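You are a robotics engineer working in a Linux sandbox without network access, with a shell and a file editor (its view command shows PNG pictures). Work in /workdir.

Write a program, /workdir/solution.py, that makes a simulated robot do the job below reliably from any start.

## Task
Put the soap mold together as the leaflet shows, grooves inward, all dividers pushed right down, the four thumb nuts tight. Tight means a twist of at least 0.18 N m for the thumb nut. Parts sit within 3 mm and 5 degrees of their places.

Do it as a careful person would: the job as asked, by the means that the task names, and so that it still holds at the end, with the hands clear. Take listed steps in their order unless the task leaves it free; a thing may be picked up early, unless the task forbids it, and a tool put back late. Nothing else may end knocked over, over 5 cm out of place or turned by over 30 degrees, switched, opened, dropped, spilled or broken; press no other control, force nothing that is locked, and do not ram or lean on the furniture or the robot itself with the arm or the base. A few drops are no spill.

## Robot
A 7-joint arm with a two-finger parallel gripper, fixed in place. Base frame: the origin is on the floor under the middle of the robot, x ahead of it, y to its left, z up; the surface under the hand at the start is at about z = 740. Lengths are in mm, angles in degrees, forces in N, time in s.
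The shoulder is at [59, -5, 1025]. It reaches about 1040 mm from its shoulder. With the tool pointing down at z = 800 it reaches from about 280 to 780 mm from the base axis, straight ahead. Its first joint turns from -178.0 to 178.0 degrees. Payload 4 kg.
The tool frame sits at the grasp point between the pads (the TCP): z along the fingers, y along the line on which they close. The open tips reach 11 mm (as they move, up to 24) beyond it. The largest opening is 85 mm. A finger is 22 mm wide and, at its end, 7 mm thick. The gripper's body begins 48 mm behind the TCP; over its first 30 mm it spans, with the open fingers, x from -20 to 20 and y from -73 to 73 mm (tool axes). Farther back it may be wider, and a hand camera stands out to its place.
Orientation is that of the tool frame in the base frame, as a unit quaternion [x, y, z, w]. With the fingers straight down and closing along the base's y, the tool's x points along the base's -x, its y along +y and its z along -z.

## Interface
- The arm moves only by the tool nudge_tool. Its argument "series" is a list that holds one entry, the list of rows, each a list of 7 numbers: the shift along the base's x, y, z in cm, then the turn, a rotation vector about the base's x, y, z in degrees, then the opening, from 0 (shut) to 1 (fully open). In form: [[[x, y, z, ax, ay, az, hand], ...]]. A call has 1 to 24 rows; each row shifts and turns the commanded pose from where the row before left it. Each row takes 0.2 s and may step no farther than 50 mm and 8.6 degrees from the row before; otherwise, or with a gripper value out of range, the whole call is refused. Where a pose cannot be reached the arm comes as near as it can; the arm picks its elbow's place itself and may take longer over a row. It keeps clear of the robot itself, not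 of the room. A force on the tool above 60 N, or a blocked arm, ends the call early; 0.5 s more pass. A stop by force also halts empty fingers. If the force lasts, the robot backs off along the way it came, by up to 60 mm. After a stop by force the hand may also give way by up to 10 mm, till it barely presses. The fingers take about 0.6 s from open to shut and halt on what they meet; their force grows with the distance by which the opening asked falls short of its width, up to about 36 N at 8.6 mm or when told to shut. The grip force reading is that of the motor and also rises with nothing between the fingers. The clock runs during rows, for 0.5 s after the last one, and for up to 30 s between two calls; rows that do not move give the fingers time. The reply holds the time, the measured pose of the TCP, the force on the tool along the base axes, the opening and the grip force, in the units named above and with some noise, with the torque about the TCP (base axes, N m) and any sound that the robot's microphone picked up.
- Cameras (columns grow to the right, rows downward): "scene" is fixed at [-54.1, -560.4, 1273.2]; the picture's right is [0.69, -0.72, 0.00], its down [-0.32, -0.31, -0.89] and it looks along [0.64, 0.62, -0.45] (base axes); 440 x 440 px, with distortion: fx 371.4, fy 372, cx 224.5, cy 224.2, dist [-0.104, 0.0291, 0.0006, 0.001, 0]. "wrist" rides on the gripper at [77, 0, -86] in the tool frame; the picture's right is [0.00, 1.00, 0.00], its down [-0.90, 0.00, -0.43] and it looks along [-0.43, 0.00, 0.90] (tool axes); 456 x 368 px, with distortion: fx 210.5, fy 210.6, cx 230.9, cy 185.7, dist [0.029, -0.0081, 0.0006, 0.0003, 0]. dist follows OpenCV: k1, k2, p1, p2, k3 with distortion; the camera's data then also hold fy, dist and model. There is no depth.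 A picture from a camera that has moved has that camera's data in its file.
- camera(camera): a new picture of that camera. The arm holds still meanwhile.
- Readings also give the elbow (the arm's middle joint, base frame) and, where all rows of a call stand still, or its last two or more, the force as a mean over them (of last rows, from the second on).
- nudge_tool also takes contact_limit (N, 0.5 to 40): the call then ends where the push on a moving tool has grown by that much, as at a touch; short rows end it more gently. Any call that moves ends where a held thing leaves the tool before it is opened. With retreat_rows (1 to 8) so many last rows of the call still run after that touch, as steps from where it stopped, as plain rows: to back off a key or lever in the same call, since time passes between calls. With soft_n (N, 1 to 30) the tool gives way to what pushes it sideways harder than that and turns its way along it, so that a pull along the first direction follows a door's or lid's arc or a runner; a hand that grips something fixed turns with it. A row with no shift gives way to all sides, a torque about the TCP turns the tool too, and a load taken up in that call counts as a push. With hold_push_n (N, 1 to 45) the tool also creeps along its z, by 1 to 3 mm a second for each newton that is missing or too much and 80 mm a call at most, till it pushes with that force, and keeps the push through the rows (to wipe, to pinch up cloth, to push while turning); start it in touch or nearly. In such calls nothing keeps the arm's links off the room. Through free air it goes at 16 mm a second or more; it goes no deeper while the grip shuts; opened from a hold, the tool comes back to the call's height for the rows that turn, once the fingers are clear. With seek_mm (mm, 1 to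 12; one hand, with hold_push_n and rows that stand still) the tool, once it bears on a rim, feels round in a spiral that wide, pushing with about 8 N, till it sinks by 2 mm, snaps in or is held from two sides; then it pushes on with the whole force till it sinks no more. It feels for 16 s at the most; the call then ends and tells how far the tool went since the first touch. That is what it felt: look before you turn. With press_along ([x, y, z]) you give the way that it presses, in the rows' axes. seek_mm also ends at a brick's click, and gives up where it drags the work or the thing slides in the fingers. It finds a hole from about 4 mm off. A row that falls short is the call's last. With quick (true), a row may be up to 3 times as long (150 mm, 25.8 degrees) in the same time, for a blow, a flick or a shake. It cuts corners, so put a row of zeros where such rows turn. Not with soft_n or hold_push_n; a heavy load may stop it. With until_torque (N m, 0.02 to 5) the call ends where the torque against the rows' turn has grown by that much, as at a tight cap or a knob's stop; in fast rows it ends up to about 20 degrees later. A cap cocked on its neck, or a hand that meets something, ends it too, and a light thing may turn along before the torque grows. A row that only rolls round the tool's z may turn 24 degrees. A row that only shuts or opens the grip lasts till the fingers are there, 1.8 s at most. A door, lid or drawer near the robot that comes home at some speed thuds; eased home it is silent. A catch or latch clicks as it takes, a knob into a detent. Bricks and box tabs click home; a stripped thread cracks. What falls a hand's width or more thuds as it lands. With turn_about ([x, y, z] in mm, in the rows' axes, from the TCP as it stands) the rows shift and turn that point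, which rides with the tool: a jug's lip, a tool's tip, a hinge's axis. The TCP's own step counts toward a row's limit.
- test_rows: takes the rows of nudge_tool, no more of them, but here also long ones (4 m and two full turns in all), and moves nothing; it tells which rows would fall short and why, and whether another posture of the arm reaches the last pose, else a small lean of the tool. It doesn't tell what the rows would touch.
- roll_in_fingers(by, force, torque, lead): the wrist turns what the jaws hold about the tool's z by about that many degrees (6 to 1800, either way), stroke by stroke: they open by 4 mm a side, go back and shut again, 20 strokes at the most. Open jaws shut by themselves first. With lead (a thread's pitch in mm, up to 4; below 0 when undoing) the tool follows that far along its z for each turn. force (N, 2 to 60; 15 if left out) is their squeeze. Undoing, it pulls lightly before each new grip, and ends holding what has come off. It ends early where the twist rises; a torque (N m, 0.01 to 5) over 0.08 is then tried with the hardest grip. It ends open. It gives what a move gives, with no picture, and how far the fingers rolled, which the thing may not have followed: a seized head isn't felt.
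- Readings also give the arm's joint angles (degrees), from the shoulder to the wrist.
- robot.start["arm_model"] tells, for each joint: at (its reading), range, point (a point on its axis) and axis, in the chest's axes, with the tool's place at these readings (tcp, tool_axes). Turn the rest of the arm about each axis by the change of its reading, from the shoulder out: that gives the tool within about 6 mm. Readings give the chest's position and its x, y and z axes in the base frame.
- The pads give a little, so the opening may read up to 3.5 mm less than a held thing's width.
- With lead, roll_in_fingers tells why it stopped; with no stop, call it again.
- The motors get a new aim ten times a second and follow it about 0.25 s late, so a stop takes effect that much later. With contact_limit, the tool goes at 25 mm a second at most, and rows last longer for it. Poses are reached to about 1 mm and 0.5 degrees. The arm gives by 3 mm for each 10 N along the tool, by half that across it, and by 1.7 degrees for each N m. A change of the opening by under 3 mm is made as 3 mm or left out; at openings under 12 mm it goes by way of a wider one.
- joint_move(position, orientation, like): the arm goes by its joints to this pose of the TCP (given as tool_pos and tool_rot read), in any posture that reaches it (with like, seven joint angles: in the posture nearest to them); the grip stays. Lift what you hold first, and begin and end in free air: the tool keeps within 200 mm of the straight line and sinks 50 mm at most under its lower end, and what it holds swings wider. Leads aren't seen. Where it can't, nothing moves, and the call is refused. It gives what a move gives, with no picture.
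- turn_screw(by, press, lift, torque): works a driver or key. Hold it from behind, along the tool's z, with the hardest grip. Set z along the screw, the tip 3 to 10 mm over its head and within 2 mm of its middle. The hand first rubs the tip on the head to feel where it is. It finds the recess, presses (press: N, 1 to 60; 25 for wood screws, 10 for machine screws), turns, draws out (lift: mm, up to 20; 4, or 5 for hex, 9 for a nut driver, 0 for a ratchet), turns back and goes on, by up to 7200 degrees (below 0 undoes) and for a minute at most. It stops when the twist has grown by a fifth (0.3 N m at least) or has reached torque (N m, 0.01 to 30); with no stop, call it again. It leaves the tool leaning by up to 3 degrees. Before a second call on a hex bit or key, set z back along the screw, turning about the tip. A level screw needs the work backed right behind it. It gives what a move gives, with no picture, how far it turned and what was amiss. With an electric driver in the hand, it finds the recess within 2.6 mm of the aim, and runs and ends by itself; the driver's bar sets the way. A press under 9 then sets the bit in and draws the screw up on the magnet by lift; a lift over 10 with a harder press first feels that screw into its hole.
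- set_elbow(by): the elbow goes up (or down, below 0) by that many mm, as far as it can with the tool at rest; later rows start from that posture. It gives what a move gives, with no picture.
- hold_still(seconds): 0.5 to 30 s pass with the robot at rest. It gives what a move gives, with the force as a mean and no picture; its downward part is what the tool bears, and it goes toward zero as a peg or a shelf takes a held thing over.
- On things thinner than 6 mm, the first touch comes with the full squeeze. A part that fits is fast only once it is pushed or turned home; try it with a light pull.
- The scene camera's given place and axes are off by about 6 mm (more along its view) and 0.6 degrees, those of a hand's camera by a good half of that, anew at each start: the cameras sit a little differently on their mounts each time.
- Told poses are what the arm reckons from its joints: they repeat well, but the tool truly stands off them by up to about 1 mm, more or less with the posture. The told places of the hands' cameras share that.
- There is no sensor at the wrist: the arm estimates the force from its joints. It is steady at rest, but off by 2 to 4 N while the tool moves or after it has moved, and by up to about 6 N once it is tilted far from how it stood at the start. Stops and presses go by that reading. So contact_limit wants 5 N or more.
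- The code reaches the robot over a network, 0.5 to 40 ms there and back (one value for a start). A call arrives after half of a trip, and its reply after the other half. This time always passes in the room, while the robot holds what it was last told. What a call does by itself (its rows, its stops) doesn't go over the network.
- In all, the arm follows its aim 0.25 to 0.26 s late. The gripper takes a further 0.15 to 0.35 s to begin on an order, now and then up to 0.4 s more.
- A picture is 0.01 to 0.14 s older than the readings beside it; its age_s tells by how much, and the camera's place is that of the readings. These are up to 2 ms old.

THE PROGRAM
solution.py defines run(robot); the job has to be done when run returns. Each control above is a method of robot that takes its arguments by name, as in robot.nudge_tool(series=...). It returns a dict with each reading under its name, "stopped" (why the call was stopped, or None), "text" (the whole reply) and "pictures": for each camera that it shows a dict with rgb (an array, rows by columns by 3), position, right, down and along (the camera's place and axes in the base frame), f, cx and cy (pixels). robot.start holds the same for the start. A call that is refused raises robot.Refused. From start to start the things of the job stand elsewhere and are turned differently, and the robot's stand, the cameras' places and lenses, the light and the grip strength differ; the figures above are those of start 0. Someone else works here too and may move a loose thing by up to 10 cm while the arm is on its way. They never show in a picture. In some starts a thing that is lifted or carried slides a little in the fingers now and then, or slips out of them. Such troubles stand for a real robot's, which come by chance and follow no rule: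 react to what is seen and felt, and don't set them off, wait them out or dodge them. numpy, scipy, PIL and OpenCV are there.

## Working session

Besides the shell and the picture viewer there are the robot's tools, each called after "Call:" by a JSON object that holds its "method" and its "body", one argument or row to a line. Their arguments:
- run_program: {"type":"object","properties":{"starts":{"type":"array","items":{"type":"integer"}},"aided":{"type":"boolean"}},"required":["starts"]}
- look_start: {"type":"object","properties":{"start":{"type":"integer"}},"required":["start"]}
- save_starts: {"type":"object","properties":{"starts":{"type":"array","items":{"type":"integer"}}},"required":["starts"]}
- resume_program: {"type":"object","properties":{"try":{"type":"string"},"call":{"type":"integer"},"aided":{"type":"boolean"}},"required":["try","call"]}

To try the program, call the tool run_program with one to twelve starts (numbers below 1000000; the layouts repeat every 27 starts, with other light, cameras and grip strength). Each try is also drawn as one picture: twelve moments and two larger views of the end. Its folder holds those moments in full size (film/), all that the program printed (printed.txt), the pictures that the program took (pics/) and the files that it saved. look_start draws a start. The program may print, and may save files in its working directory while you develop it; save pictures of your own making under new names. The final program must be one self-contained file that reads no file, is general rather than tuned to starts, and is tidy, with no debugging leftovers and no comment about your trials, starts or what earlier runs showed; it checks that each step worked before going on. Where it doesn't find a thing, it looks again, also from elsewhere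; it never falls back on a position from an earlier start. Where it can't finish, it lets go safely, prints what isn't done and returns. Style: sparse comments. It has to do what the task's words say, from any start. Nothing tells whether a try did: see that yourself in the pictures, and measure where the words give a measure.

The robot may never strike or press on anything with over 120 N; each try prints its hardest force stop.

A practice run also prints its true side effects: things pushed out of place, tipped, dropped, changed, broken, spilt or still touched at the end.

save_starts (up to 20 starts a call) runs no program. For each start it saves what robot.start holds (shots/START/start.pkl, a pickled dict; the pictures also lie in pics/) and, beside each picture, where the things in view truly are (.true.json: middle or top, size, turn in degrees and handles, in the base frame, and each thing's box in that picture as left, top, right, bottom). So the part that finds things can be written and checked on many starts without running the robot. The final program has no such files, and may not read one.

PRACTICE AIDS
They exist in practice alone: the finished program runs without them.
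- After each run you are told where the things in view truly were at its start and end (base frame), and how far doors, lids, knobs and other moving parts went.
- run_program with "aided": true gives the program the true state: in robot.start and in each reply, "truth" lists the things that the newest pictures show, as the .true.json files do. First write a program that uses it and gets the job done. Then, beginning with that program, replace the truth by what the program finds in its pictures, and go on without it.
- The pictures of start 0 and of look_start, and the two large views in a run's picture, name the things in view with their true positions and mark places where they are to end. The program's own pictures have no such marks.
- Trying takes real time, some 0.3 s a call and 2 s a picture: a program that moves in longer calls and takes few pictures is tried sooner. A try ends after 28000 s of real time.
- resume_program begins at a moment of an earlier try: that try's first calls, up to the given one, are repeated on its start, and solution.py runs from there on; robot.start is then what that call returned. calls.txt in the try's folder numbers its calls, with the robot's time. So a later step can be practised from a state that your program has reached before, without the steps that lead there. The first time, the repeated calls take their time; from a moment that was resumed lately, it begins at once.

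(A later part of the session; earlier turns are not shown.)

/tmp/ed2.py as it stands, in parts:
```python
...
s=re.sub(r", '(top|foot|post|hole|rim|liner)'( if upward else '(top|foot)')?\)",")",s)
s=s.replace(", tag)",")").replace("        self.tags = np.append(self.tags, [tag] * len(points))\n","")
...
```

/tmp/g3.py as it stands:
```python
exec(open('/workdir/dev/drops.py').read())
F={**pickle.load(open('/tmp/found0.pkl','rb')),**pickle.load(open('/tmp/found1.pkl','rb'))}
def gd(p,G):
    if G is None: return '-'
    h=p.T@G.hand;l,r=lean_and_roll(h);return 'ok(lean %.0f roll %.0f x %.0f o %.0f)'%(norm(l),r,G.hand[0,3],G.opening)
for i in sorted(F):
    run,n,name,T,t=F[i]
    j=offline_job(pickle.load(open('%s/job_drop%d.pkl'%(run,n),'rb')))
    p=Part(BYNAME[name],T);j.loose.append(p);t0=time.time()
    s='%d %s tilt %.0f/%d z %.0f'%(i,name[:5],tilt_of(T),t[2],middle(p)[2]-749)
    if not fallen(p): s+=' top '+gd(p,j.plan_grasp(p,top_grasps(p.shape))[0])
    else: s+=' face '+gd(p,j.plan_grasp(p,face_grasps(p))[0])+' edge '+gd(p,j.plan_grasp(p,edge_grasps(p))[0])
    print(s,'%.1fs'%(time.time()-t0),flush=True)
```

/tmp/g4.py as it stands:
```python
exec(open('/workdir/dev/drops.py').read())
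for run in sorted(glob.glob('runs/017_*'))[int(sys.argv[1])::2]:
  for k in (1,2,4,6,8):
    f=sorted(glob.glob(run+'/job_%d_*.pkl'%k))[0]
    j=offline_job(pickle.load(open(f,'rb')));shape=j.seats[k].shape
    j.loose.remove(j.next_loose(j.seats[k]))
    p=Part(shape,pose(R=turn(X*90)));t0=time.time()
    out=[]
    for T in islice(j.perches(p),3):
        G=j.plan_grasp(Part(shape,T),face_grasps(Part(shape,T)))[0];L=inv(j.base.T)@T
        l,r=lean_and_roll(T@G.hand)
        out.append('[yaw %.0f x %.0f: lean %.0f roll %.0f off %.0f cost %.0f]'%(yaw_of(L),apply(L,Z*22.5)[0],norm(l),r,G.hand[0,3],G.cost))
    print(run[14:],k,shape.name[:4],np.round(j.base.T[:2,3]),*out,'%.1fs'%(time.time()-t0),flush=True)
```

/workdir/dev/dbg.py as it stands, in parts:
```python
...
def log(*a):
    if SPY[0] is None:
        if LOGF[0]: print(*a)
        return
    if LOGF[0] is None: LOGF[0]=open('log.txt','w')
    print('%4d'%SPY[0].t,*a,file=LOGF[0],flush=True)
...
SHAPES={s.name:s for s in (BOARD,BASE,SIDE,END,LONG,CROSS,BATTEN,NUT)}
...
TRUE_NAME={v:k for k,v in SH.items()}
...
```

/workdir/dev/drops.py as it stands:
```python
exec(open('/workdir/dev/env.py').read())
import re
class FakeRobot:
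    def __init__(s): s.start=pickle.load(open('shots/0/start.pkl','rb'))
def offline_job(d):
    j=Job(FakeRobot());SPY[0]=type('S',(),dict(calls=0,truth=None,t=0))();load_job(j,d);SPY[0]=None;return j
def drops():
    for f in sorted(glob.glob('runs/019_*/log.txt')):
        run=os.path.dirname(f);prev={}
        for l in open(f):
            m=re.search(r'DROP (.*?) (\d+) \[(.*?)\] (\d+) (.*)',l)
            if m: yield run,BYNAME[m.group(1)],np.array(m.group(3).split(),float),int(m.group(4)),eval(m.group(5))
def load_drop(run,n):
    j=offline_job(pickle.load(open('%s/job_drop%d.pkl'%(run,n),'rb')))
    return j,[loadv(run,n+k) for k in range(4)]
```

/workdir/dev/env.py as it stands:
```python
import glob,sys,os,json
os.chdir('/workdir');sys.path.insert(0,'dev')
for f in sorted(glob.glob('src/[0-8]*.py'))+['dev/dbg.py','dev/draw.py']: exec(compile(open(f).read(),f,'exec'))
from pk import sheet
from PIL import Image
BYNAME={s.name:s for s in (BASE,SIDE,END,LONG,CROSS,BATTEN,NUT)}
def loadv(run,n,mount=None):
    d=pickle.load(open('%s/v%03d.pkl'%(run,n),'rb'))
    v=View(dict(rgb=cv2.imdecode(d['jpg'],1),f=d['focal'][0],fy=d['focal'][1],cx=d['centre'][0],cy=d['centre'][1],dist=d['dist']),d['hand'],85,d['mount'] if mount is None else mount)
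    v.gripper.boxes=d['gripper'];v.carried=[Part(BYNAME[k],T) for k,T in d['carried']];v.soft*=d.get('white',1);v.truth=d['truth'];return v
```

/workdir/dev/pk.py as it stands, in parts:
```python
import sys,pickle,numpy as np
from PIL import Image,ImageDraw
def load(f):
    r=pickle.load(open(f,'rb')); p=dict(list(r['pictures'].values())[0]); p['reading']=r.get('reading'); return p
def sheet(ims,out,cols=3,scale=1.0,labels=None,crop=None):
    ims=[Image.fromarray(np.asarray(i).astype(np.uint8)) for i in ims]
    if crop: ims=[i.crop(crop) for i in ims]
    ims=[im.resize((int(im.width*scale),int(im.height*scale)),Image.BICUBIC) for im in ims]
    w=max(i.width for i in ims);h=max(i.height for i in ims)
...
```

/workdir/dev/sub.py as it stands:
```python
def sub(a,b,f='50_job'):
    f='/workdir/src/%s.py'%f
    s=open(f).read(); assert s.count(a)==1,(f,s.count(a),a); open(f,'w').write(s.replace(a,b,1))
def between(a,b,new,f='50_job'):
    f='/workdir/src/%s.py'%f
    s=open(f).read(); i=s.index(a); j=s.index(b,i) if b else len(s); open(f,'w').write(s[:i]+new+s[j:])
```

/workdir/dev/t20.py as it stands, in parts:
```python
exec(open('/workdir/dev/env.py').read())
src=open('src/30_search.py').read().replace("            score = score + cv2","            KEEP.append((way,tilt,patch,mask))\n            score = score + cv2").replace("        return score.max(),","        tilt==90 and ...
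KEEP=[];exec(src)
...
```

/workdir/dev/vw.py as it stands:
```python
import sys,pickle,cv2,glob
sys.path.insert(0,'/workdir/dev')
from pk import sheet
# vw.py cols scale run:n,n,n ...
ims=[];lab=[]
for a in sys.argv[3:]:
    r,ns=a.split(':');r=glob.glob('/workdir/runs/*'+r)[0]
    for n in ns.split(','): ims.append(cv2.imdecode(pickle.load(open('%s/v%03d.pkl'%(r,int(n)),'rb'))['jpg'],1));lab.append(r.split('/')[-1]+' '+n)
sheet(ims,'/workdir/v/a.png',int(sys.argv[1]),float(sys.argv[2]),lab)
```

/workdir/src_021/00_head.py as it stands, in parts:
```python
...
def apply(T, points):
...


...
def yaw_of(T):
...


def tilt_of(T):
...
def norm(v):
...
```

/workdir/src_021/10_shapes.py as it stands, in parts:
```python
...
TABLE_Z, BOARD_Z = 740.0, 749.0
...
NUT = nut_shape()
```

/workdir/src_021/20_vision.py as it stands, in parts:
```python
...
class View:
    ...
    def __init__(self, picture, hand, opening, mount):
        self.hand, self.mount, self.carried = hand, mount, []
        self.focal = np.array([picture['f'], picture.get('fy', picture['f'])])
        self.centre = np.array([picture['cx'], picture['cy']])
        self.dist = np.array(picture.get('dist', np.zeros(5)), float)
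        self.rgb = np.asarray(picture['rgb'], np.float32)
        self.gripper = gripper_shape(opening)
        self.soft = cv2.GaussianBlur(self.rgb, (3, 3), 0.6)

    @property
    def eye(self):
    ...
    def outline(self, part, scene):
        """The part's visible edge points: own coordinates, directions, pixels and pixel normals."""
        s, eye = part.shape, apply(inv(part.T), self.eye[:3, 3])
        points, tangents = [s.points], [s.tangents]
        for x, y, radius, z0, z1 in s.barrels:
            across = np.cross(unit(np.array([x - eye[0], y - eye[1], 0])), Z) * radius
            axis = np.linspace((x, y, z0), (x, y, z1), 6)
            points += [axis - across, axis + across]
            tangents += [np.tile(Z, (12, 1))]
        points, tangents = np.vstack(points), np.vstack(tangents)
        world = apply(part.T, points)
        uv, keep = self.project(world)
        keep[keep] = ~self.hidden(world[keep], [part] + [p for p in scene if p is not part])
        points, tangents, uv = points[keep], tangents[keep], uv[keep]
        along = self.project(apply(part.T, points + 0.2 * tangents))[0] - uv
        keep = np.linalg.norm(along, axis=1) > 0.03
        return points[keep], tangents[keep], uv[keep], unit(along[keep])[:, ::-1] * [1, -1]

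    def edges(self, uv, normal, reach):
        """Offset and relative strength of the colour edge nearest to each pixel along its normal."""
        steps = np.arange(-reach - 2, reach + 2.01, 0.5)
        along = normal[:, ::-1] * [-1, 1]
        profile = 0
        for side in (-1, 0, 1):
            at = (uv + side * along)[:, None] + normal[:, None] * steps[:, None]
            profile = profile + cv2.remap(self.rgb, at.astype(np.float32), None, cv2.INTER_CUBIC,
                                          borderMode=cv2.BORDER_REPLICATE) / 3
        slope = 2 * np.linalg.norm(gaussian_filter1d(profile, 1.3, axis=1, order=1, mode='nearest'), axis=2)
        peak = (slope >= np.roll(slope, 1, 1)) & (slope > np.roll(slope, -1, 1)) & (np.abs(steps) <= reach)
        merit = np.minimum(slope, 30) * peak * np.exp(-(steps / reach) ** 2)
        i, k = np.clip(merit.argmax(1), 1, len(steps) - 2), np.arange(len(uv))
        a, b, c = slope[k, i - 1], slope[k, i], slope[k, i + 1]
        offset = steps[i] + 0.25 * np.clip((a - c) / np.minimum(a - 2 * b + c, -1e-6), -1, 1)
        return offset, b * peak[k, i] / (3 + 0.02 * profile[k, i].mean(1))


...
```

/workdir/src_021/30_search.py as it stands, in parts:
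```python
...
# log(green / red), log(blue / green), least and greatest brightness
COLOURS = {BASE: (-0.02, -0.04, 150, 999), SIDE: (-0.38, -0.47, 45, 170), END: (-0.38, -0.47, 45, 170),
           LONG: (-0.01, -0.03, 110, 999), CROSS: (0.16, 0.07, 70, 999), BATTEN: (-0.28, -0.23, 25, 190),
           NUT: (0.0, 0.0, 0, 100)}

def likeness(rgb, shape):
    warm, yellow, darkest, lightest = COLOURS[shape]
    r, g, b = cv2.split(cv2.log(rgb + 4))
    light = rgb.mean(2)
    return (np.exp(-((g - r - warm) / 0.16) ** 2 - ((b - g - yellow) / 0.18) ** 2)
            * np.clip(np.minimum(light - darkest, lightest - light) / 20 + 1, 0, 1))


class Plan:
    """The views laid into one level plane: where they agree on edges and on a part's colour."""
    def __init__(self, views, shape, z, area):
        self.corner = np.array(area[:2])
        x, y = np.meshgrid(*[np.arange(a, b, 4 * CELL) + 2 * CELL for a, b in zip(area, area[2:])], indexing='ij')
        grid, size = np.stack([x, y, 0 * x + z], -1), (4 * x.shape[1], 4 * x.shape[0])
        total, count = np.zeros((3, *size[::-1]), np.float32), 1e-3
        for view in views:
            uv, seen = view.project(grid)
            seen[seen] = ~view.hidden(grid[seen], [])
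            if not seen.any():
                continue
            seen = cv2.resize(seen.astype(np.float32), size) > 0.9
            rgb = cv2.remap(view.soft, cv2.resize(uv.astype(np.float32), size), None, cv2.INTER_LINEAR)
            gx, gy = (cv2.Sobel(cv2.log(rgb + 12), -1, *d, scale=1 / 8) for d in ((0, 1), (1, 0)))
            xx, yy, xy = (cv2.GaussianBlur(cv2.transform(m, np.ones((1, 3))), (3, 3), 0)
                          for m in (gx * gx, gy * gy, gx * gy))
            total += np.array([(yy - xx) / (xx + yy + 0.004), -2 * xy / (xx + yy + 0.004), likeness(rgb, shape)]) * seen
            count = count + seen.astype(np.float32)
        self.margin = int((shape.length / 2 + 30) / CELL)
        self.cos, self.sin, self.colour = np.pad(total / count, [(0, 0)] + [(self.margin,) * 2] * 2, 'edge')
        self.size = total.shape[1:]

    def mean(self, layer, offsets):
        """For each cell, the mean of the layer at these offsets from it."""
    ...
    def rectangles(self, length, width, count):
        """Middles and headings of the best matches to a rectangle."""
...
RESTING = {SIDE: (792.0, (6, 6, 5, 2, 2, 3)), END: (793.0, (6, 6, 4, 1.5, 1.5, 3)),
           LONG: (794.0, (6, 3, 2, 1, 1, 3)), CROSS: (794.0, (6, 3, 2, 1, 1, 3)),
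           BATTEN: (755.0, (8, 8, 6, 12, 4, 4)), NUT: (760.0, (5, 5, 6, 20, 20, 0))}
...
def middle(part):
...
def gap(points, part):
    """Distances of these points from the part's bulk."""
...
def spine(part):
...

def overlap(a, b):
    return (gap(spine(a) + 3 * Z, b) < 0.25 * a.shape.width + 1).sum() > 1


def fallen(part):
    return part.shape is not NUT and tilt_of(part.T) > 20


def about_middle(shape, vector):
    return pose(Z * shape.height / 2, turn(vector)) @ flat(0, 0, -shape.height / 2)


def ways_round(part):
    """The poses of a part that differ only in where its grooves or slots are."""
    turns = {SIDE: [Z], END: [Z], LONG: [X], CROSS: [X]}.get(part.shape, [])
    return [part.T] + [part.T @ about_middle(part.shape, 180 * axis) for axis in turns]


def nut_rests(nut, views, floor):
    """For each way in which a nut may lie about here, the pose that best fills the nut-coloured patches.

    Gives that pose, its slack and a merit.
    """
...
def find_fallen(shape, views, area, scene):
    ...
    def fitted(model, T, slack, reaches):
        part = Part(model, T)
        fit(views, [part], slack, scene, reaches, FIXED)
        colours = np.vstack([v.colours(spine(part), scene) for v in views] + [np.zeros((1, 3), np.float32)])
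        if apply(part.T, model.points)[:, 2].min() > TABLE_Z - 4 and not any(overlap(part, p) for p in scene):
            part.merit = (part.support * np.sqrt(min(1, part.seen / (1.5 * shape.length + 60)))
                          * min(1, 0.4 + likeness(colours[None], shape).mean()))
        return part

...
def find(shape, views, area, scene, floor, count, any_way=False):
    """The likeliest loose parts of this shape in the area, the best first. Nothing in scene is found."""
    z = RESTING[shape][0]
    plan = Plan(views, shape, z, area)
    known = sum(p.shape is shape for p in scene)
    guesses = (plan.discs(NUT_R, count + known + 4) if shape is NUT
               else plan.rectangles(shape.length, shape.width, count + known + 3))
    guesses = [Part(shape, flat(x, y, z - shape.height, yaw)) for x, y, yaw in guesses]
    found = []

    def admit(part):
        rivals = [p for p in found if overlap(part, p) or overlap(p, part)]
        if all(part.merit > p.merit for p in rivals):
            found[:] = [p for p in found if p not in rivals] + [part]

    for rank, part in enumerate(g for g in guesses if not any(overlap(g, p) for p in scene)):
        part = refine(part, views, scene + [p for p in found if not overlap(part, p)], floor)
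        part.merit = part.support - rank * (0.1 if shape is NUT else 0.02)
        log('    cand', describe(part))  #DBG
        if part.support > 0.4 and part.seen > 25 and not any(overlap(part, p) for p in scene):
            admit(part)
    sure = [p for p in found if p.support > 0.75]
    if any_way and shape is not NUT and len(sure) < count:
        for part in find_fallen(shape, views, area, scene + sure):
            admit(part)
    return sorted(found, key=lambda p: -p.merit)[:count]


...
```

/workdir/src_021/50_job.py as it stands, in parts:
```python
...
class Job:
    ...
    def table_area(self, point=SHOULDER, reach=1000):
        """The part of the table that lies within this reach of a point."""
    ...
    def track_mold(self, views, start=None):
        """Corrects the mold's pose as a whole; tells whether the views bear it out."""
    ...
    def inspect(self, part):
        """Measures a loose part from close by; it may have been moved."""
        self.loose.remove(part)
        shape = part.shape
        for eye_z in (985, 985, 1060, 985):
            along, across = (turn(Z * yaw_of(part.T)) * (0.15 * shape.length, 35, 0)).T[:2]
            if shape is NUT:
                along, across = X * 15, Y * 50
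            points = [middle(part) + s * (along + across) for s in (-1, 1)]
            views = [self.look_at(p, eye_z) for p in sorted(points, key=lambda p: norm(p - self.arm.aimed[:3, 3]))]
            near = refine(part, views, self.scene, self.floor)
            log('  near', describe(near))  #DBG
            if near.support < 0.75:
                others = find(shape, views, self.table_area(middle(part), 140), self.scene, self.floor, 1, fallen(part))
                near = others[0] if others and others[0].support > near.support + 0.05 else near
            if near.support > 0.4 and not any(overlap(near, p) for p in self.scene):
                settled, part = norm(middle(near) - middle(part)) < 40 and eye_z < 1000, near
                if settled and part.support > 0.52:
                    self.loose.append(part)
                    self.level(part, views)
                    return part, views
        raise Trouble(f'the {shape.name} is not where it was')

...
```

```bash
cd /workdir && grep -nE "loose (side|batten|nut|end)" runs/021_start1/log.txt | sed -E 's/ +/ /g' | cut -c1-150 | head -12; cat /tmp/h1.py; ls runs/021_start1 | head -8
```

```text
53: 41 loose end [514.4 452. 749.3] yaw 0.18 rp [0.7 0.2] sup 0.89/657 | true d [-0.5 0.8 0.8] yaw 0 tilt 0
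54: 41 loose end [514.7 406.9 749. ] yaw -179.84 rp [-0.5 -0.2] sup 0.91/988 | true d [-0.2 0.7 0.5] yaw -180 tilt 0
60: 41 loose side [514.7 296.8 749.3] yaw -179.94 rp [-0.7 -0.2] sup 0.92/1473 | true d [-0.2 0.5 0.8] yaw -180 tilt 0
61: 41 loose side [634.7 338.6 748.8] yaw 2.80 rp [0.3 0.2] sup 0.79/1227 | true d [-0.2 0.5 0.3] yaw 3 tilt 0
62: 41 loose batten [565.7 544.9 748.7] yaw 23.99 rp [-6.1 0.7] sup 0.61/545 | true d [-4.5 -1.5 0.7] yaw -64 tilt 7
63: 41 loose batten [556.3 267.6 742.8] yaw -0.78 rp [-4.1 -1. ] sup 0.44/781 | true d [ -13.7 -279. -5.2] yaw -64 tilt 7
64: 41 loose nut [394.9 173.4 749.2] yaw -0.00 rp [ 0. -0.1] sup 0.84/477 | true d [-0.1 0.4 0.7] yaw 84 tilt 0
65: 41 loose nut [367.8 39. 749.2] yaw -0.00 rp [ 0.1 -0.1] sup 0.84/399 | true d [-0.2 -0.1 0.7] yaw -115 tilt 0
66: 41 loose nut [327.7 154.4 740.3] yaw 0.00 rp [0.1 0. ] sup 0.76/363 | true d [-0.3 0.4 0.8] yaw 157 tilt 0
169: 197 loose end [514.4 452. 749.3] yaw 0.18 rp [0.7 0.2] sup 0.89/657 | true d [-0.5 0.8 0.8] yaw 0 tilt 0
170: 197 loose end [514.7 406.9 749. ] yaw -179.84 rp [-0.5 -0.2] sup 0.91/988 | true d [-0.2 0.7 0.5] yaw 180 tilt 0
176: 197 loose batten [565.7 544.9 748.7] yaw 23.99 rp [-6.1 0.7] sup 0.61/545 | true d [103.5 843.5 -0.3] yaw -88 tilt 0
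exec(open('/workdir/dev/env.py').read())
v=loadv('runs/021_start1',17);o=2*(v.gripper.boxes[3,0,1]+1.5);print(o)
im=cv2.resize(v.rgb.astype(np.uint8),None,fx=3,fy=3,interpolation=cv2.INTER_CUBIC)
im=np.clip(255*(im/255.)**0.55,0,255).astype(np.uint8)
s=hand_bulk(o)
for b in s.boxes[:6]:
    x=b[1,0];P=np.array([(x,b[0,1],b[1,2]),(x,b[1,1],b[1,2]),(x,b[1,1],b[1,2]-30)]) if b[0,1]>0 else np.array([(x,b[1,1],b[1,2]),(x,b[0,1],b[1,2]),(x,b[0,1],b[1,2]-30)])
    uv=v.project(apply(v.hand,P))[0]*3+1
    cv2.polylines(im,[np.int32(uv)],False,(255,0,0),1)
Image.fromarray(im[450:]).save('v/a.png')
calls.txt
film
film.png
job_0_103.pkl
job_0_28.pkl
job_0_38.pkl
job_0_54.pkl
job_0_70.pkl
```

```bash
cd /workdir && sed -n '30,38p' runs/021_start1/calls.txt | cut -c1-330; sed -n 68,77p runs/021_start1/log.txt | cut -c1-400; python3 /tmp/h1.py
```

```text
30 56.8 s camera
31 58.6 s nudge_tool
32 58.6 s camera
33 61.6 s nudge_tool
34 61.6 s camera
35 62.8 s nudge_tool
36 65.3 s nudge_tool
37 66.0 s nudge_tool
38 67.3 s nudge_tool
  56       view 15 call 30
  58       view 16 call 32
  58   near side [514.4 296.1 748.9] yaw 179.94 rp [-0.1 -0.2] sup 0.91/311 | true d [-0.5  0.1  0.4] yaw -180 tilt 0
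  58   level side [514.3 296.1 748.9] yaw 179.96 rp [-0. -0.] sup 0.90/312 | true d [-0.7  0.1  0.4] yaw -180 tilt 0 0.3
  58   plan [ 40.46  -0.    50.    31.26  -0.   177.27] 29.0
  61       view 17 call 34
  61   above side [514.8 296.3 748.5] yaw 179.94 rp [-0.   0.1] sup 0.99/92 | true d [-0.2  0.3 -0. ] yaw -180 tilt 0
  61   found side [514.5 296.2 749. ] yaw -179.97 rp [-0.  0.] sup 0.91/404 | true d [-0.5  0.2  0.5] yaw -180 tilt 0
  65   gripped [474. 297. 808.] err [-0.03  0.84  9.06] [ 0.1  -0.26 -0.01] F [0.9, -0.3, -0.4] [-0.08, -0.06, 0.14] w 29.1 0.1 stopped in row 5: the force on the tool changed by as much as was asked; the commanded pose now lies on the row's line, as far along as the tool got
  67 RETRY the fingers did not get hold of the side
49.9
```

View /workdir/v/a.png

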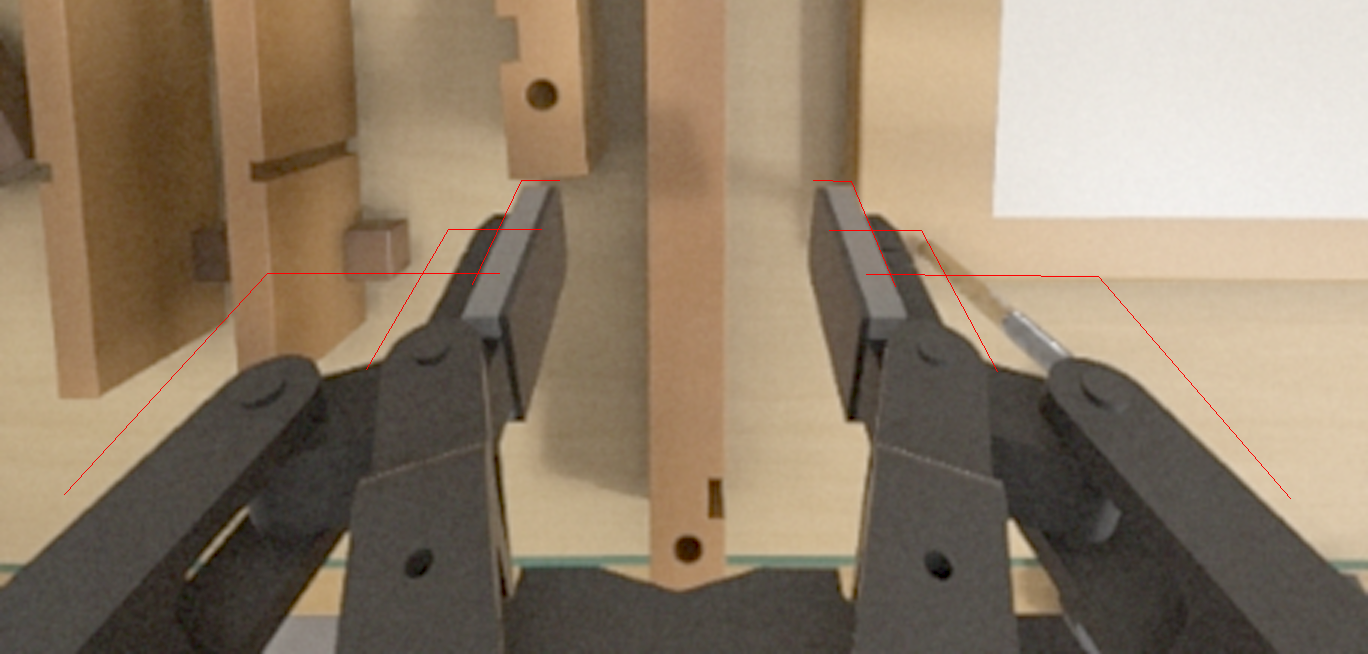

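```bash
cd /workdir && for r in 3 12 8; do echo == $r; grep -E "INJECT|DROPPED|READY|DRAG|gripped|RETRY|laid|fallen " runs/021_start$r/log.txt | sed -E 's/ +/ /g; s/stopped in row.*//; s/array//' | awk '/INJECT/{n++} {a[NR]=$0; if(/INJECT/) l=NR} END{for(i=l;i<l+13&&i<=NR;i++) print a[i]}' | cut -c1-190; grep "base base" runs/021_start$r/log.txt | tail -1 | cut -c1-80; done
```

```text
== 3
 305 INJECT end 5 14
 305 RETRY injected
 317 fallen end [615.7 285.9 752.2] yaw 177.41 rp [86.9 0. ] sup 0.78/536 | true d [-0.3 0.4 -0.6] yaw -3 tilt 90 0.78
 317 DROPPED [612.9 232.1 914.6] end [615.7 285.9 752.2] yaw 177.41 rp [86.9 0. ] sup 0.78/536 | true d [-0.3 0.4 -0.6] yaw -3 tilt 90
 336 READY end [614.8 285.3 753.2] yaw -2.66 rp [-89.6 -0. ] sup 0.87/231 | true d [-1.1 -0.2 -0.7] yaw -3 tilt 90 None False
 343 DRAG end [614.8 285.3 753.2] yaw -2.66 rp [-89.6 -0. ] sup 0.87/231 | true d [-1.1 -0.2 -0.7] yaw -3 tilt 90 [22.17 20.21 0. ]
 361 fallen end [615.4 286.1 753.7] yaw 177.50 rp [88.9 0. ] sup 0.92/343 | true d [-1.6 0.6 0.1] yaw -3 tilt 90 0.92
 361 READY end [615.4 286.1 753.7] yaw 177.50 rp [88.9 0. ] sup 0.90/343 | true d [-1.6 0.6 0.1] yaw -3 tilt 90 None False
 376 DRAG end [615.4 286.1 753.7] yaw 177.50 rp [88.9 0. ] sup 0.90/343 | true d [-1.6 0.6 0.1] yaw -3 tilt 90 [ 1.31 29.97 0. ]
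 395 fallen end [617.3 330.8 753.6] yaw -2.54 rp [89.4 -0.2] sup 0.89/321 | true d [-1.7 0.3 -0.1] yaw -3 tilt 90 0.89
 395 READY end [617.3 330.8 753.6] yaw -2.54 rp [89.4 -0.2] sup 0.90/321 | true d [-1.7 0.3 -0.1] yaw -3 tilt 90 None False
 412 DRAG end [617.3 330.8 753.6] yaw -2.54 rp [89.4 -0.2] sup 0.90/321 | true d [-1.7 0.3 -0.1] yaw -3 tilt 90 [ 1.33 29.97 0. ]
 430 fallen end [617.3 331.8 753.9] yaw -2.53 rp [89.8 -0.2] sup 0.92/323 | true d [-1.7 0.3 0. ] yaw -3 tilt 90 0.92
1426    base base [618.2 133.1 749. ] yaw -91.84 rp [-0. -0.] sup 0.86/302 | tru
== 12
 488 INJECT long divider 14 16
 488 RETRY injected
 501 fallen long divider [392.5 177.6 751.5] yaw 96.00 rp [90.2 0. ] sup 0.90/739 | true d [-0.1 -0.1 0.4] yaw 96 tilt 90 0.90
 501 DROPPED [465. 188.4 914.8] long divider [392.5 177.6 751.5] yaw 96.00 rp [90.2 0. ] sup 0.90/739 | true d [-0.1 -0.1 0.4] yaw 96 tilt 90
 521 READY long divider [392.9 177.8 751.8] yaw 96.04 rp [92.1 0. ] sup 0.89/427 | true d [ 0.2 0.1 -0. ] yaw 96 tilt 90 None False
 524 DRAG long divider [392.9 177.8 751.8] yaw 96.04 rp [92.1 0. ] sup 0.89/427 | true d [ 0.2 0.1 -0. ] yaw 96 tilt 90 [-3.16 29.83 0. ]
 540 fallen long divider [392.8 178.1 752.9] yaw 96.08 rp [93.4 -0.1] sup 0.88/422 | true d [0.1 0.5 0.5] yaw 96 tilt 90 0.88
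 540 READY long divider [392.8 178.1 752.9] yaw 96.08 rp [93.4 -0.1] sup 0.90/359 | true d [0.1 0.5 0.5] yaw 96 tilt 90 None False
 553 DRAG long divider [392.8 178.1 752.9] yaw 96.08 rp [93.4 -0.1] sup 0.90/359 | true d [0.1 0.5 0.5] yaw 96 tilt 90 [-3.18 29.83 0. ]
 569 fallen long divider [392.9 178. 753. ] yaw 96.06 rp [93.3 -0. ] sup 0.89/426 | true d [0.3 0.4 0.7] yaw 96 tilt 90 0.89
 569 READY long divider [392.9 178. 753. ] yaw 96.06 rp [93.3 -0. ] sup 0.90/359 | true d [0.3 0.4 0.7] yaw 96 tilt 90 None False
 583 DRAG long divider [392.9 178. 753. ] yaw 96.06 rp [93.3 -0. ] sup 0.90/359 | true d [0.3 0.4 0.7] yaw 96 tilt 90 [ 3.17 -29.83 0. ]
 598 fallen long divider [392.9 177.8 752. ] yaw 95.98 rp [92.3 -0. ] sup 0.89/444 | true d [0.3 0.2 0.1] yaw 96 tilt 90 0.89
1596    base base [560.7 189.6 749. ] yaw -89.91 rp [-0.  0.] sup 0.64/446 | tru
== 8
 302 INJECT end 12 15
 302 RETRY injected
 313 fallen end [699.3 148.4 795.7] yaw -90.61 rp [-31.5 -0.8] sup 0.42/402 | true d [ 77. -62.5 25.8] yaw 180 tilt 0 0.42
 313 DROPPED [630.2 -6.7 915. ]
 343 fallen end [751.6 67.3 770.7] yaw -89.74 rp [26.8 0.2] sup 0.62/324 | true d [115.5 12.1 -22.2] yaw -3 tilt 17 0.58
 367 fallen end [754.7 89.4 751.1] yaw 89.69 rp [-25.7 0.4] sup 0.71/138 | true d [119. 34.6 -41.6] yaw -3 tilt 17 0.47
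 367 READY end [754.7 89.4 751.1] yaw 89.69 rp [-25.7 0.4] sup 0.72/138 | true d [119. 34.6 -41.6] yaw -3 tilt 17 None False
 380 DRAG end [754.7 89.4 751.1] yaw 89.69 rp [-25.7 0.4] sup 0.72/138 | true d [119. 34.6 -41.6] yaw -3 tilt 17 [30. -0.16 0. ]
 396 fallen end [715.4 121.3 790.7] yaw 90.31 rp [27.8 -2. ] sup 0.34/372 | true d [99.9 65.6 -2.4] yaw -3 tilt 17 0.00
 409 fallen end [714.8 65. 808.1] yaw -90.30 rp [-69.8 -0.2] sup 0.42/310 | true d [109.9 10. 2.9] yaw -3 tilt 17 0.41
 421 fallen end [752.8 109.8 773.6] yaw -90.04 rp [28.9 1.3] sup 0.48/301 | true d [116. 54.3 -19.7] yaw -3 tilt 17 0.46
 432 fallen end [752.3 126.6 765.8] yaw 89.85 rp [-25.9 -0.5] sup 0.67/169 | true d [108.5 -84.6 -3. ] yaw 180 tilt 0 0.48
 432 READY end [752.3 126.6 765.8] yaw 89.85 rp [-25.9 -0.5] sup 0.62/156 | true d [108.5 -84.6 -3. ] yaw 180 tilt 0 None False
 922    base base [632.4  95.7 749.1] yaw -90.04 rp [-0. -0.] sup 0.74/374 | tru
```

```bash
cd /workdir && cat /tmp/f3.py; cp /tmp/f3.py /tmp/g3.py /tmp/g4.py dev/ ; grep -B9 DROPPED runs/021_start8/log.txt | grep -E "view|DROPPED" | tail -5 | cut -c1-100; grep -c DROPPED runs/02[01]_*/log.txt | tr '\n' ' '
```

```text
exec(open('/workdir/dev/drops.py').read())
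k,m=int(sys.argv[1]),int(sys.argv[2])
for i,(run,shape,at,n,truth) in enumerate(drops()):
    if i%m!=k: continue
    j,views=load_drop(run,n);t0=time.time()
    new=[t for t in truth if not any(norm(middle(p)-t[0])<10 for p in j.scene)]
    r=find(shape,views,around(at,200),j.scene,j.floor,1,True)
    if not r or not new: print(run[14:],n,shape.name[:5],'NONE',new,flush=True);continue
    p=r[0];t=min(new,key=lambda t:norm(middle(p)-t[0]));e=norm(middle(p)-t[0])
    print(run[14:],n,shape.name[:5],'OK ' if e<4 and abs(tilt_of(p.T)-t[2])<5 else 'BAD','e %.1f'%e,'tilt %.0f/%d yaw %.0f/%d'%(tilt_of(p.T),t[2],yaw_of(p.T),t[1]),'sup %.2f m %.2f'%(p.support,p.merit),'t %.0f'%(time.time()-t0),flush=True)
 310       view 48 call 211
 311       view 49 call 213
 312       view 50 call 215
 313       view 51 call 217
 313   DROPPED [630.2  -6.7 915. ]
runs/020_start18/log.txt:0 runs/020_start2/log.txt:0 runs/020_start20/log.txt:0 runs/020_start4/log.txt:0 runs/020_start5/log.txt:0 runs/020_start6/log.txt:0 runs/021_start1/log.txt:4 runs/021_start11/log.txt:3 runs/021_start12/log.txt:3 runs/021_start3/log.txt:1 runs/021_start4/log.txt:6 runs/021_start6/log.txt:3 runs/021_start8/log.txt:1 runs/021_start9/log.txt:3 
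```

```bash
cd /workdir && python3 dev/vw.py 2 1.3 021_start8:48,49,50,51; (python3 /tmp/f3.py 0 2 > /tmp/o0 & python3 /tmp/f3.py 1 2 > /tmp/o1; wait); cat /tmp/o0 /tmp/o1 | grep -vc " OK "; cat /tmp/o0 /tmp/o1 | wc -l; cat /tmp/o0 /tmp/o1 | grep -v " OK " | cut -c1-150
```

```text
3
64
11 49 end NONE [([699.0, 265.0, 765.0], -179.0, 58), ([696.0, 181.0, 789.0], 1.0, 0)]
11 42 end NONE [([699.0, 265.0, 765.0], -179.0, 58)]
5 130 cross BAD e 4.3 tilt 3/7 yaw 4/2 sup 0.52 m 0.52 t 17
```

View /workdir/v/a.png

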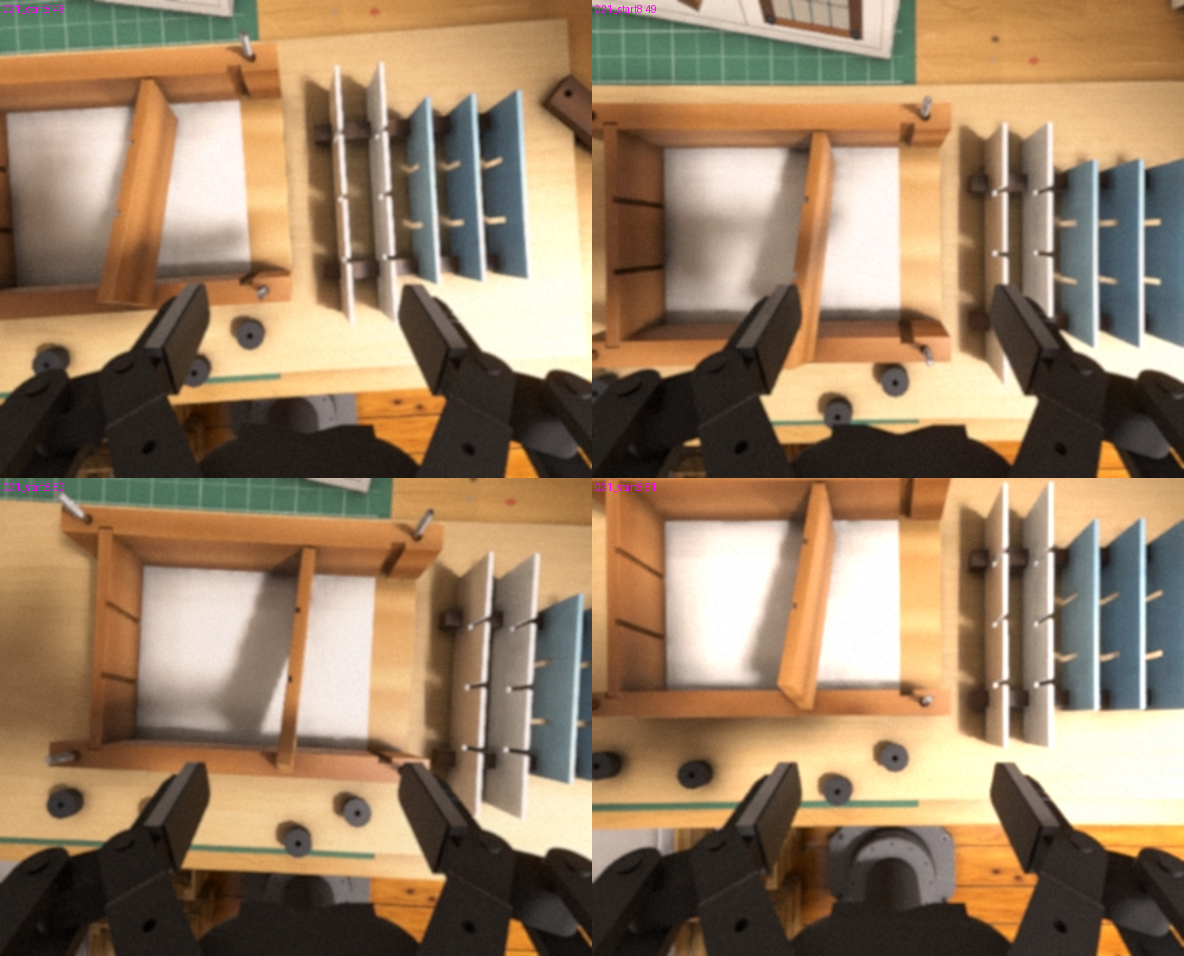

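```bash
cd /workdir && cat runs/01[79]_*/log.txt runs/02*/log.txt | grep -E "^ *[0-9]+ +near " | python3 -c "
import sys,re,collections
D=collections.defaultdict(list)
for l in sys.stdin:
    m=re.search(r'near (\w+).*sup ([\d.]+)/(\d+) \| true d \[(.*?)\]',l)
    if m and sum(float(x)**2 for x in m.group(4).split())<16: D[m.group(1)].append((int(m.group(3)),float(m.group(2))))
for k,v in D.items(): print(k,len(v),sorted(x[0] for x in v)[:6],sorted(x[1] for x in v)[:6])
"
cat >> dev/drops.py <<'E'
def drops21(pat='runs/02[1-9]_*/log.txt'):
    for f in sorted(glob.glob(pat)):
        run=os.path.dirname(f);vs=[];job=None
        for l in open(f):
            m=re.search(r'=== seat (\d+) (.*?) call (\d+)',l)
            if m: job='%s/job_%s_%s.pkl'%(run,m.group(1),m.group(3));shape=BYNAME[m.group(2)]
            m=re.search(r'view (\d+) call',l)
            if m: vs.append(int(m.group(1)))
            m=re.search(r'DROPPED \[(.*?)\]',l)
            if m: yield run,shape,np.array(m.group(1).split(),float),vs[-4:],job
def load21(run,ns,job):
    j=offline_job(pickle.load(open(job,'rb')));j.held=None;views=[loadv(run,n) for n in ns]
    tr={}
    for v in views:
        for t in v.truth or []: tr[(t['name'],tuple(t['centre']))]=t
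    return j,views,list(tr.values())
E
cat > dev/f4.py <<'E'
exec(open('/workdir/dev/drops.py').read())
k,m=int(sys.argv[1]),int(sys.argv[2])
def cases():
    for run,shape,at,n,truth in drops():
        yield run,shape,at,n,lambda:(*load_drop(run,n),truth)
    for run,shape,at,ns,job in drops21():
        def f():
            j,views,tr=load21(run,ns,job)
            if j.placed: j.track_mold(views)
            return j,views,[(t['centre'],t['yaw'],t['tilt']) for t in tr if t['name']==TRUE_NAME[shape]]
        yield run,shape,at,ns[0],f
for i,(run,shape,at,n,f) in enumerate(cases()):
    if i%m!=k or len(sys.argv)>3 and not any(x==run[5:]+':%d'%n for x in sys.argv[3:]): continue
    j,views,truth=f();t0=time.time()
    new=[t for t in truth if not any(norm(middle(p)-t[0])<10 for p in j.scene)]
    r=find(shape,views,j.table_area(at,220),j.scene,j.floor,1,True)
    if not r or not new: print(run[5:],n,shape.name[:5],'NONE',new,*map(describe,r),flush=True);continue
    p=r[0];t=min(new,key=lambda t:norm(middle(p)-t[0]));e=norm(middle(p)-t[0])
    print(run[5:],n,shape.name[:5],'OK ' if e<4.5 and abs(tilt_of(p.T)-t[2])<5 else 'BAD','e %.1f'%e,'tilt %.0f/%d yaw %.0f/%d'%(tilt_of(p.T),t[2],yaw_of(p.T),t[1]),'sup %.2f/%d m %.2f'%(p.support,p.seen,p.merit),'t %.0f'%(time.time()-t0),flush=True)
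E
cat > dev/f4.sh <<'E'
cd /workdir; export OMP_NUM_THREADS=1; (python3 dev/f4.py 0 2 > /tmp/o0 2>&1 & python3 dev/f4.py 1 2 > /tmp/o1 2>&1; wait); cat /tmp/o0 /tmp/o1 | wc -l; cat /tmp/o0 /tmp/o1 | grep -v " OK " | cut -c1-150
E
timeout 570 bash dev/f4.sh
```

```text
side 90 [257, 259, 263, 266, 267, 267] [0.46, 0.51, 0.54, 0.56, 0.56, 0.61]
nut 89 [72, 73, 74, 75, 75, 77] [0.6, 0.63, 0.65, 0.68, 0.68, 0.68]
end 69 [172, 219, 232, 238, 241, 242] [0.64, 0.71, 0.74, 0.75, 0.75, 0.75]
long 58 [263, 281, 287, 289, 289, 294] [0.55, 0.58, 0.63, 0.69, 0.69, 0.69]
cross 84 [241, 242, 245, 245, 247, 256] [0.56, 0.69, 0.72, 0.72, 0.73, 0.73]
batten 27 [218, 240, 250, 251, 252, 252] [0.49, 0.62, 0.66, 0.68, 0.68, 0.68]
88
019_start11 49 end NONE [([699.0, 265.0, 765.0], -179.0, 58), ([696.0, 181.0, 789.0], 1.0, 0)]
021_start1 40 side NONE [([517.0, 189.0, 806.0], -51.0, 30)]
021_start11 46 side BAD e 1.3 tilt 86/95 yaw 22/-158 sup 0.81/701 m 0.81 t 21
021_start12 47 end BAD e 102.6 tilt 33/90 yaw -90/1 sup 0.46/489 m 0.46 t 12
021_start3 48 end BAD e 3.3 tilt 79/90 yaw -3/-3 sup 0.82/369 m 0.82 t 13
021_start6 78 side BAD e 28.5 tilt 1/0 yaw 24/-156 sup 0.52/698 m 0.52 t 19
021_start8 48 end BAD e 91.6 tilt 54/17 yaw -92/-3 sup 0.48/470 m 0.48 t 12
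021_start9 35 side BAD e 1.5 tilt 75/106 yaw -111/69 sup 0.89/1216 m 0.89 t 22
019_start11 42 end NONE [([699.0, 265.0, 765.0], -179.0, 58)]
021_start6 46 side BAD e 41.4 tilt 5/0 yaw -147/33 sup 0.50/749 m 0.50 t 19
021_start6 145 side NONE [([623.0, 495.0, 789.0], 176.0, 0), ([609.0, 312.0, 789.0], 176.0, 0)]
```

```bash
cd /workdir && cat > /tmp/p1.py <<'E'
exec(open('/workdir/dev/sub.py').read())
sub('''    def edges(self, uv, normal, reach):''','''    def explain(self, scene):
        """Marks the pixels whose edges belong to these parts."""
        self.novel = np.ones_like(self.novel)
        for part in scene:
            for uv, normal in zip(*self.outline(part, scene)[2:]):
                ends = np.round(uv + np.outer((-2, 2), (normal[1], -normal[0]))).astype(np.int32)
                cv2.polylines(self.novel, [ends], False, 0, 5)

    def edges(self, uv, normal, reach):''','20_vision')
sub('''        self.soft = cv2.GaussianBlur(self.rgb, (3, 3), 0.6)
''','''        self.soft = cv2.GaussianBlur(self.rgb, (3, 3), 0.6)
        self.novel = np.ones(self.rgb.shape[:2], np.float32)
''','20_vision')
sub('''            rgb = cv2.remap(view.soft, cv2.resize(uv.astype(np.float32), size), None, cv2.INTER_LINEAR)
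''','''            rgb, novel = (cv2.remap(m, cv2.resize(uv.astype(np.float32), size), None, cv2.INTER_LINEAR)
                          for m in (view.soft, view.novel))
''','30_search')
sub('''            total += np.array([(yy - xx) / (xx + yy + 0.004), -2 * xy / (xx + yy + 0.004), likeness(rgb, shape)]) * seen
''','''            scale = novel / (xx + yy + 0.004)
            total += np.array([(yy - xx) * scale, -2 * xy * scale, likeness(rgb, shape)]) * seen
''','30_search')
between('def overlap(a, b):','def fallen(part):','''def overlap(a, b):
    return (gap(spine(a) + 3 * Z, b) < 0.25 * a.shape.width + 1).sum() > 1


def credible(part, scene):
    """Whether enough of a fitted part is in sight, and it is not sunk into anything."""
    return (part.support > 0.4 and part.seen > 15 + 0.6 * part.shape.length
            and apply(part.T, part.shape.points)[:, 2].min() > TABLE_Z - 6 and not any(overlap(part, p) for p in scene))


def standing(part, views, scene):
    """How well the views bear out a part: by its edges, if they are not other parts' edges, and by its colour."""
    if not credible(part, scene):
        return 0.0
    pixels = [np.round(v.outline(part, scene)[2]).astype(int).T for v in views]
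    novel = np.concatenate([v.novel[rows, columns] for v, (columns, rows) in zip(views, pixels)]).mean()
    colours = np.vstack([v.colours(spine(part), scene) for v in views] + [np.zeros((1, 3), np.float32)])
    return (part.support * np.sqrt(min(1, part.seen / (1.5 * part.shape.length + 60))) * min(1, 0.35 + novel)
            * min(1, 0.4 + likeness(colours[None], SHAPES[part.shape.name]).mean()))


''','30_search')
between('''        colours = np.vstack([v.colours(spine(part), scene) for v in views] + [np.zeros((1, 3), np.float32)])
        if apply''','''        return part

    tries''','''        part.merit = standing(part, views, scene)
''','30_search')
sub('''    z = RESTING[shape][0]
    plan =''','''    z = RESTING[shape][0]
    for view in views if any_way else ():
        view.explain(scene)
    plan =''','30_search')
sub('''        part.merit = part.support - rank * (0.1 if shape is NUT else 0.02)
''','''        part.merit = part.support - 0.1 * rank if shape is NUT else standing(part, views, scene) - 0.02 * rank
''','30_search')
sub('''        if part.support > 0.4 and part.seen > 25 and not any(overlap(part, p) for p in scene):
''','''        if credible(part, scene) and (shape is NUT or part.merit > 0.33):
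''','30_search')
sub('''SHAPES[part.shape.name]''','part.shape','30_search')
sub('''    warm, yellow, darkest, lightest = COLOURS[shape]''','''    warm, yellow, darkest, lightest = COLOURS[shape.name]''','30_search')
between('COLOURS = {','\n\ndef likeness','''COLOURS = {'base': (-0.02, -0.04, 150, 999), 'side': (-0.38, -0.47, 45, 170), 'end': (-0.38, -0.47, 45, 170),
           'long divider': (-0.01, -0.03, 110, 999), 'cross divider': (0.16, 0.07, 70, 999),
           'batten': (-0.28, -0.23, 25, 190), 'nut': (0.0, 0.0, 0, 100)}
''','30_search')
sub('''if near.support > 0.4 and not any(overlap(near, p) for p in self.scene):''','''if credible(near, self.scene):''')
E
python3 /tmp/p1.py; sed -i 's/abs(tilt_of(p.T)-t\[2\])<5/abs(min(tilt_of(p.T),180-tilt_of(p.T))-min(t[2],180-t[2]))<5/' dev/f4.py; timeout 570 bash dev/f4.sh; cat /tmp/o0 /tmp/o1 | grep " OK " | awk '{print $(NF-2)}' | sort | head -8 | tr '\n' ' '; ls dev
```

```text
88
019_start11 49 end NONE [([699.0, 265.0, 765.0], -179.0, 58), ([696.0, 181.0, 789.0], 1.0, 0)]
021_start1 40 side NONE [([517.0, 189.0, 806.0], -51.0, 30)]
021_start3 48 end BAD e 3.3 tilt 79/90 yaw -3/-3 sup 0.83/369 m 0.83 t 15
021_start8 48 end NONE [([626.0, 55.0, 813.0], -3.0, 17)]
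019_start11 42 end BAD e 77.3 tilt 8/58 yaw -179/-179 sup 0.51/265 m 0.46 t 15
021_start6 46 side NONE [([485.0, 314.0, 789.0], -147.0, 0), ([583.0, 160.0, 789.0], 33.0, 0)]
021_start6 145 side NONE [([623.0, 495.0, 789.0], 176.0, 0), ([609.0, 312.0, 789.0], 176.0, 0)]
0.52 0.63 0.64 0.65 0.65 0.65 0.65 0.68 a4.py
crop.py
dbg.py
draw.py
drops.py
e1.py
e10.py
e11.py
e12.py
e2.py
e3.py
e4.py
e5.py
e6.py
e7.py
e8.py
e9.py
env.py
ev.sh
f3.py
f4.py
f4.sh
g3.py
g4.py
kin.py
last.sh
lib0.py
lib1.py
m0.py
m1.py
m2.py
m3.py
mk.sh
mkr.sh
mont.py
pk.py
plot.py
st.py
sub.py
t1.py
t10.py
t11.py
t12.py
t13.py
t14.py
t15.py
t16.py
t17.py
t18.py
t19.py
t2.py
t20.py
t21.py
t22.py
t23.py
t3.py
t4.py
t5.py
t6.py
t7.py
t8.py
t9.py
vw.py
x0.npy
```

```bash
cd /workdir && cat > /tmp/f5.py <<'E'
exec(open('/workdir/dev/drops.py').read())
ims=[]
for run,shape,at,ns,job in drops21():
    if (run[5:],ns[0]) not in (('021_start8',48),('021_start1',40)): continue
    j,views,tr=load21(run,ns,job)
    if j.placed: j.track_mold(views)
    t=[t for t in tr if t['name']==TRUE_NAME[shape]];print([(x['centre'],x['yaw'],x['tilt']) for x in t])
    for v in views: v.explain(j.scene)
    for z in (755, 770, 790, 810, 830):
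        plan=Plan(views,shape,z,j.table_area(at,220))
        for w in (45,24): print(z,w,np.round(plan.rectangles(shape.length,w,3)).tolist())
    for v in views[:2]: ims.append(np.uint8(v.rgb*(0.4+0.6*v.novel[...,None])))
sheet(ims,'v/a.png',2,1.2,['']*4)
E
python3 /tmp/f5.py
```

```text
[([515.0, 296.0, 771.0], -180.0, 0), ([517.0, 189.0, 806.0], -51.0, 30)]
755 45 [[344.0, 324.0, 90.0], [368.0, 304.0, 92.0], [314.0, 196.0, 0.0]]
755 24 [[328.0, 328.0, 88.0], [332.0, 252.0, 88.0], [328.0, 276.0, 88.0]]
770 45 [[348.0, 328.0, 90.0], [654.0, 262.0, 86.0], [664.0, 328.0, 90.0]]
770 24 [[336.0, 318.0, 90.0], [336.0, 250.0, 90.0], [520.0, 232.0, 128.0]]
790 45 [[680.0, -106.0, 90.0], [686.0, -64.0, 95.0], [680.0, -34.0, 95.0]]
790 24 [[670.0, -98.0, 90.0], [344.0, 328.0, 90.0], [340.0, 302.0, 88.0]]
810 45 [[494.0, 208.0, 126.0], [488.0, 276.0, 0.0], [474.0, 234.0, 126.0]]
810 24 [[348.0, 322.0, 90.0], [492.0, 222.0, 126.0], [508.0, 198.0, 128.0]]
830 45 [[494.0, 258.0, 0.0], [496.0, 216.0, 126.0], [336.0, 136.0, 90.0]]
830 24 [[488.0, 208.0, 126.0], [506.0, 186.0, 128.0], [470.0, 234.0, 126.0]]
[([634.0, 211.0, 789.0], 180.0, 0), ([626.0, 55.0, 813.0], -3.0, 17)]
755 45 [[761.0, 190.0, 88.0], [761.0, 162.0, 88.0], [761.0, 74.0, 88.0]]
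755 24 [[745.0, 190.0, 88.0], [791.0, -214.0, 88.0], [745.0, 164.0, 88.0]]
770 45 [[751.0, 194.0, 88.0], [749.0, 64.0, 88.0], [749.0, 158.0, 88.0]]
770 24 [[615.0, 70.0, 174.0], [673.0, 64.0, 171.0], [735.0, 166.0, 88.0]]
790 45 [[737.0, 204.0, 88.0], [735.0, 166.0, 88.0], [735.0, 76.0, 88.0]]
790 24 [[659.0, 60.0, 174.0], [615.0, 64.0, 174.0], [725.0, 198.0, 88.0]]
810 45 [[721.0, 60.0, 88.0], [719.0, 36.0, 88.0], [721.0, 144.0, 88.0]]
810 24 [[645.0, 56.0, 171.0], [621.0, 58.0, 167.0], [763.0, -216.0, 92.0]]
830 45 [[707.0, 210.0, 88.0], [707.0, 184.0, 88.0], [627.0, 184.0, 177.0]]
830 24 [[629.0, 52.0, 171.0], [655.0, 44.0, 167.0], [605.0, 56.0, 164.0]]
```

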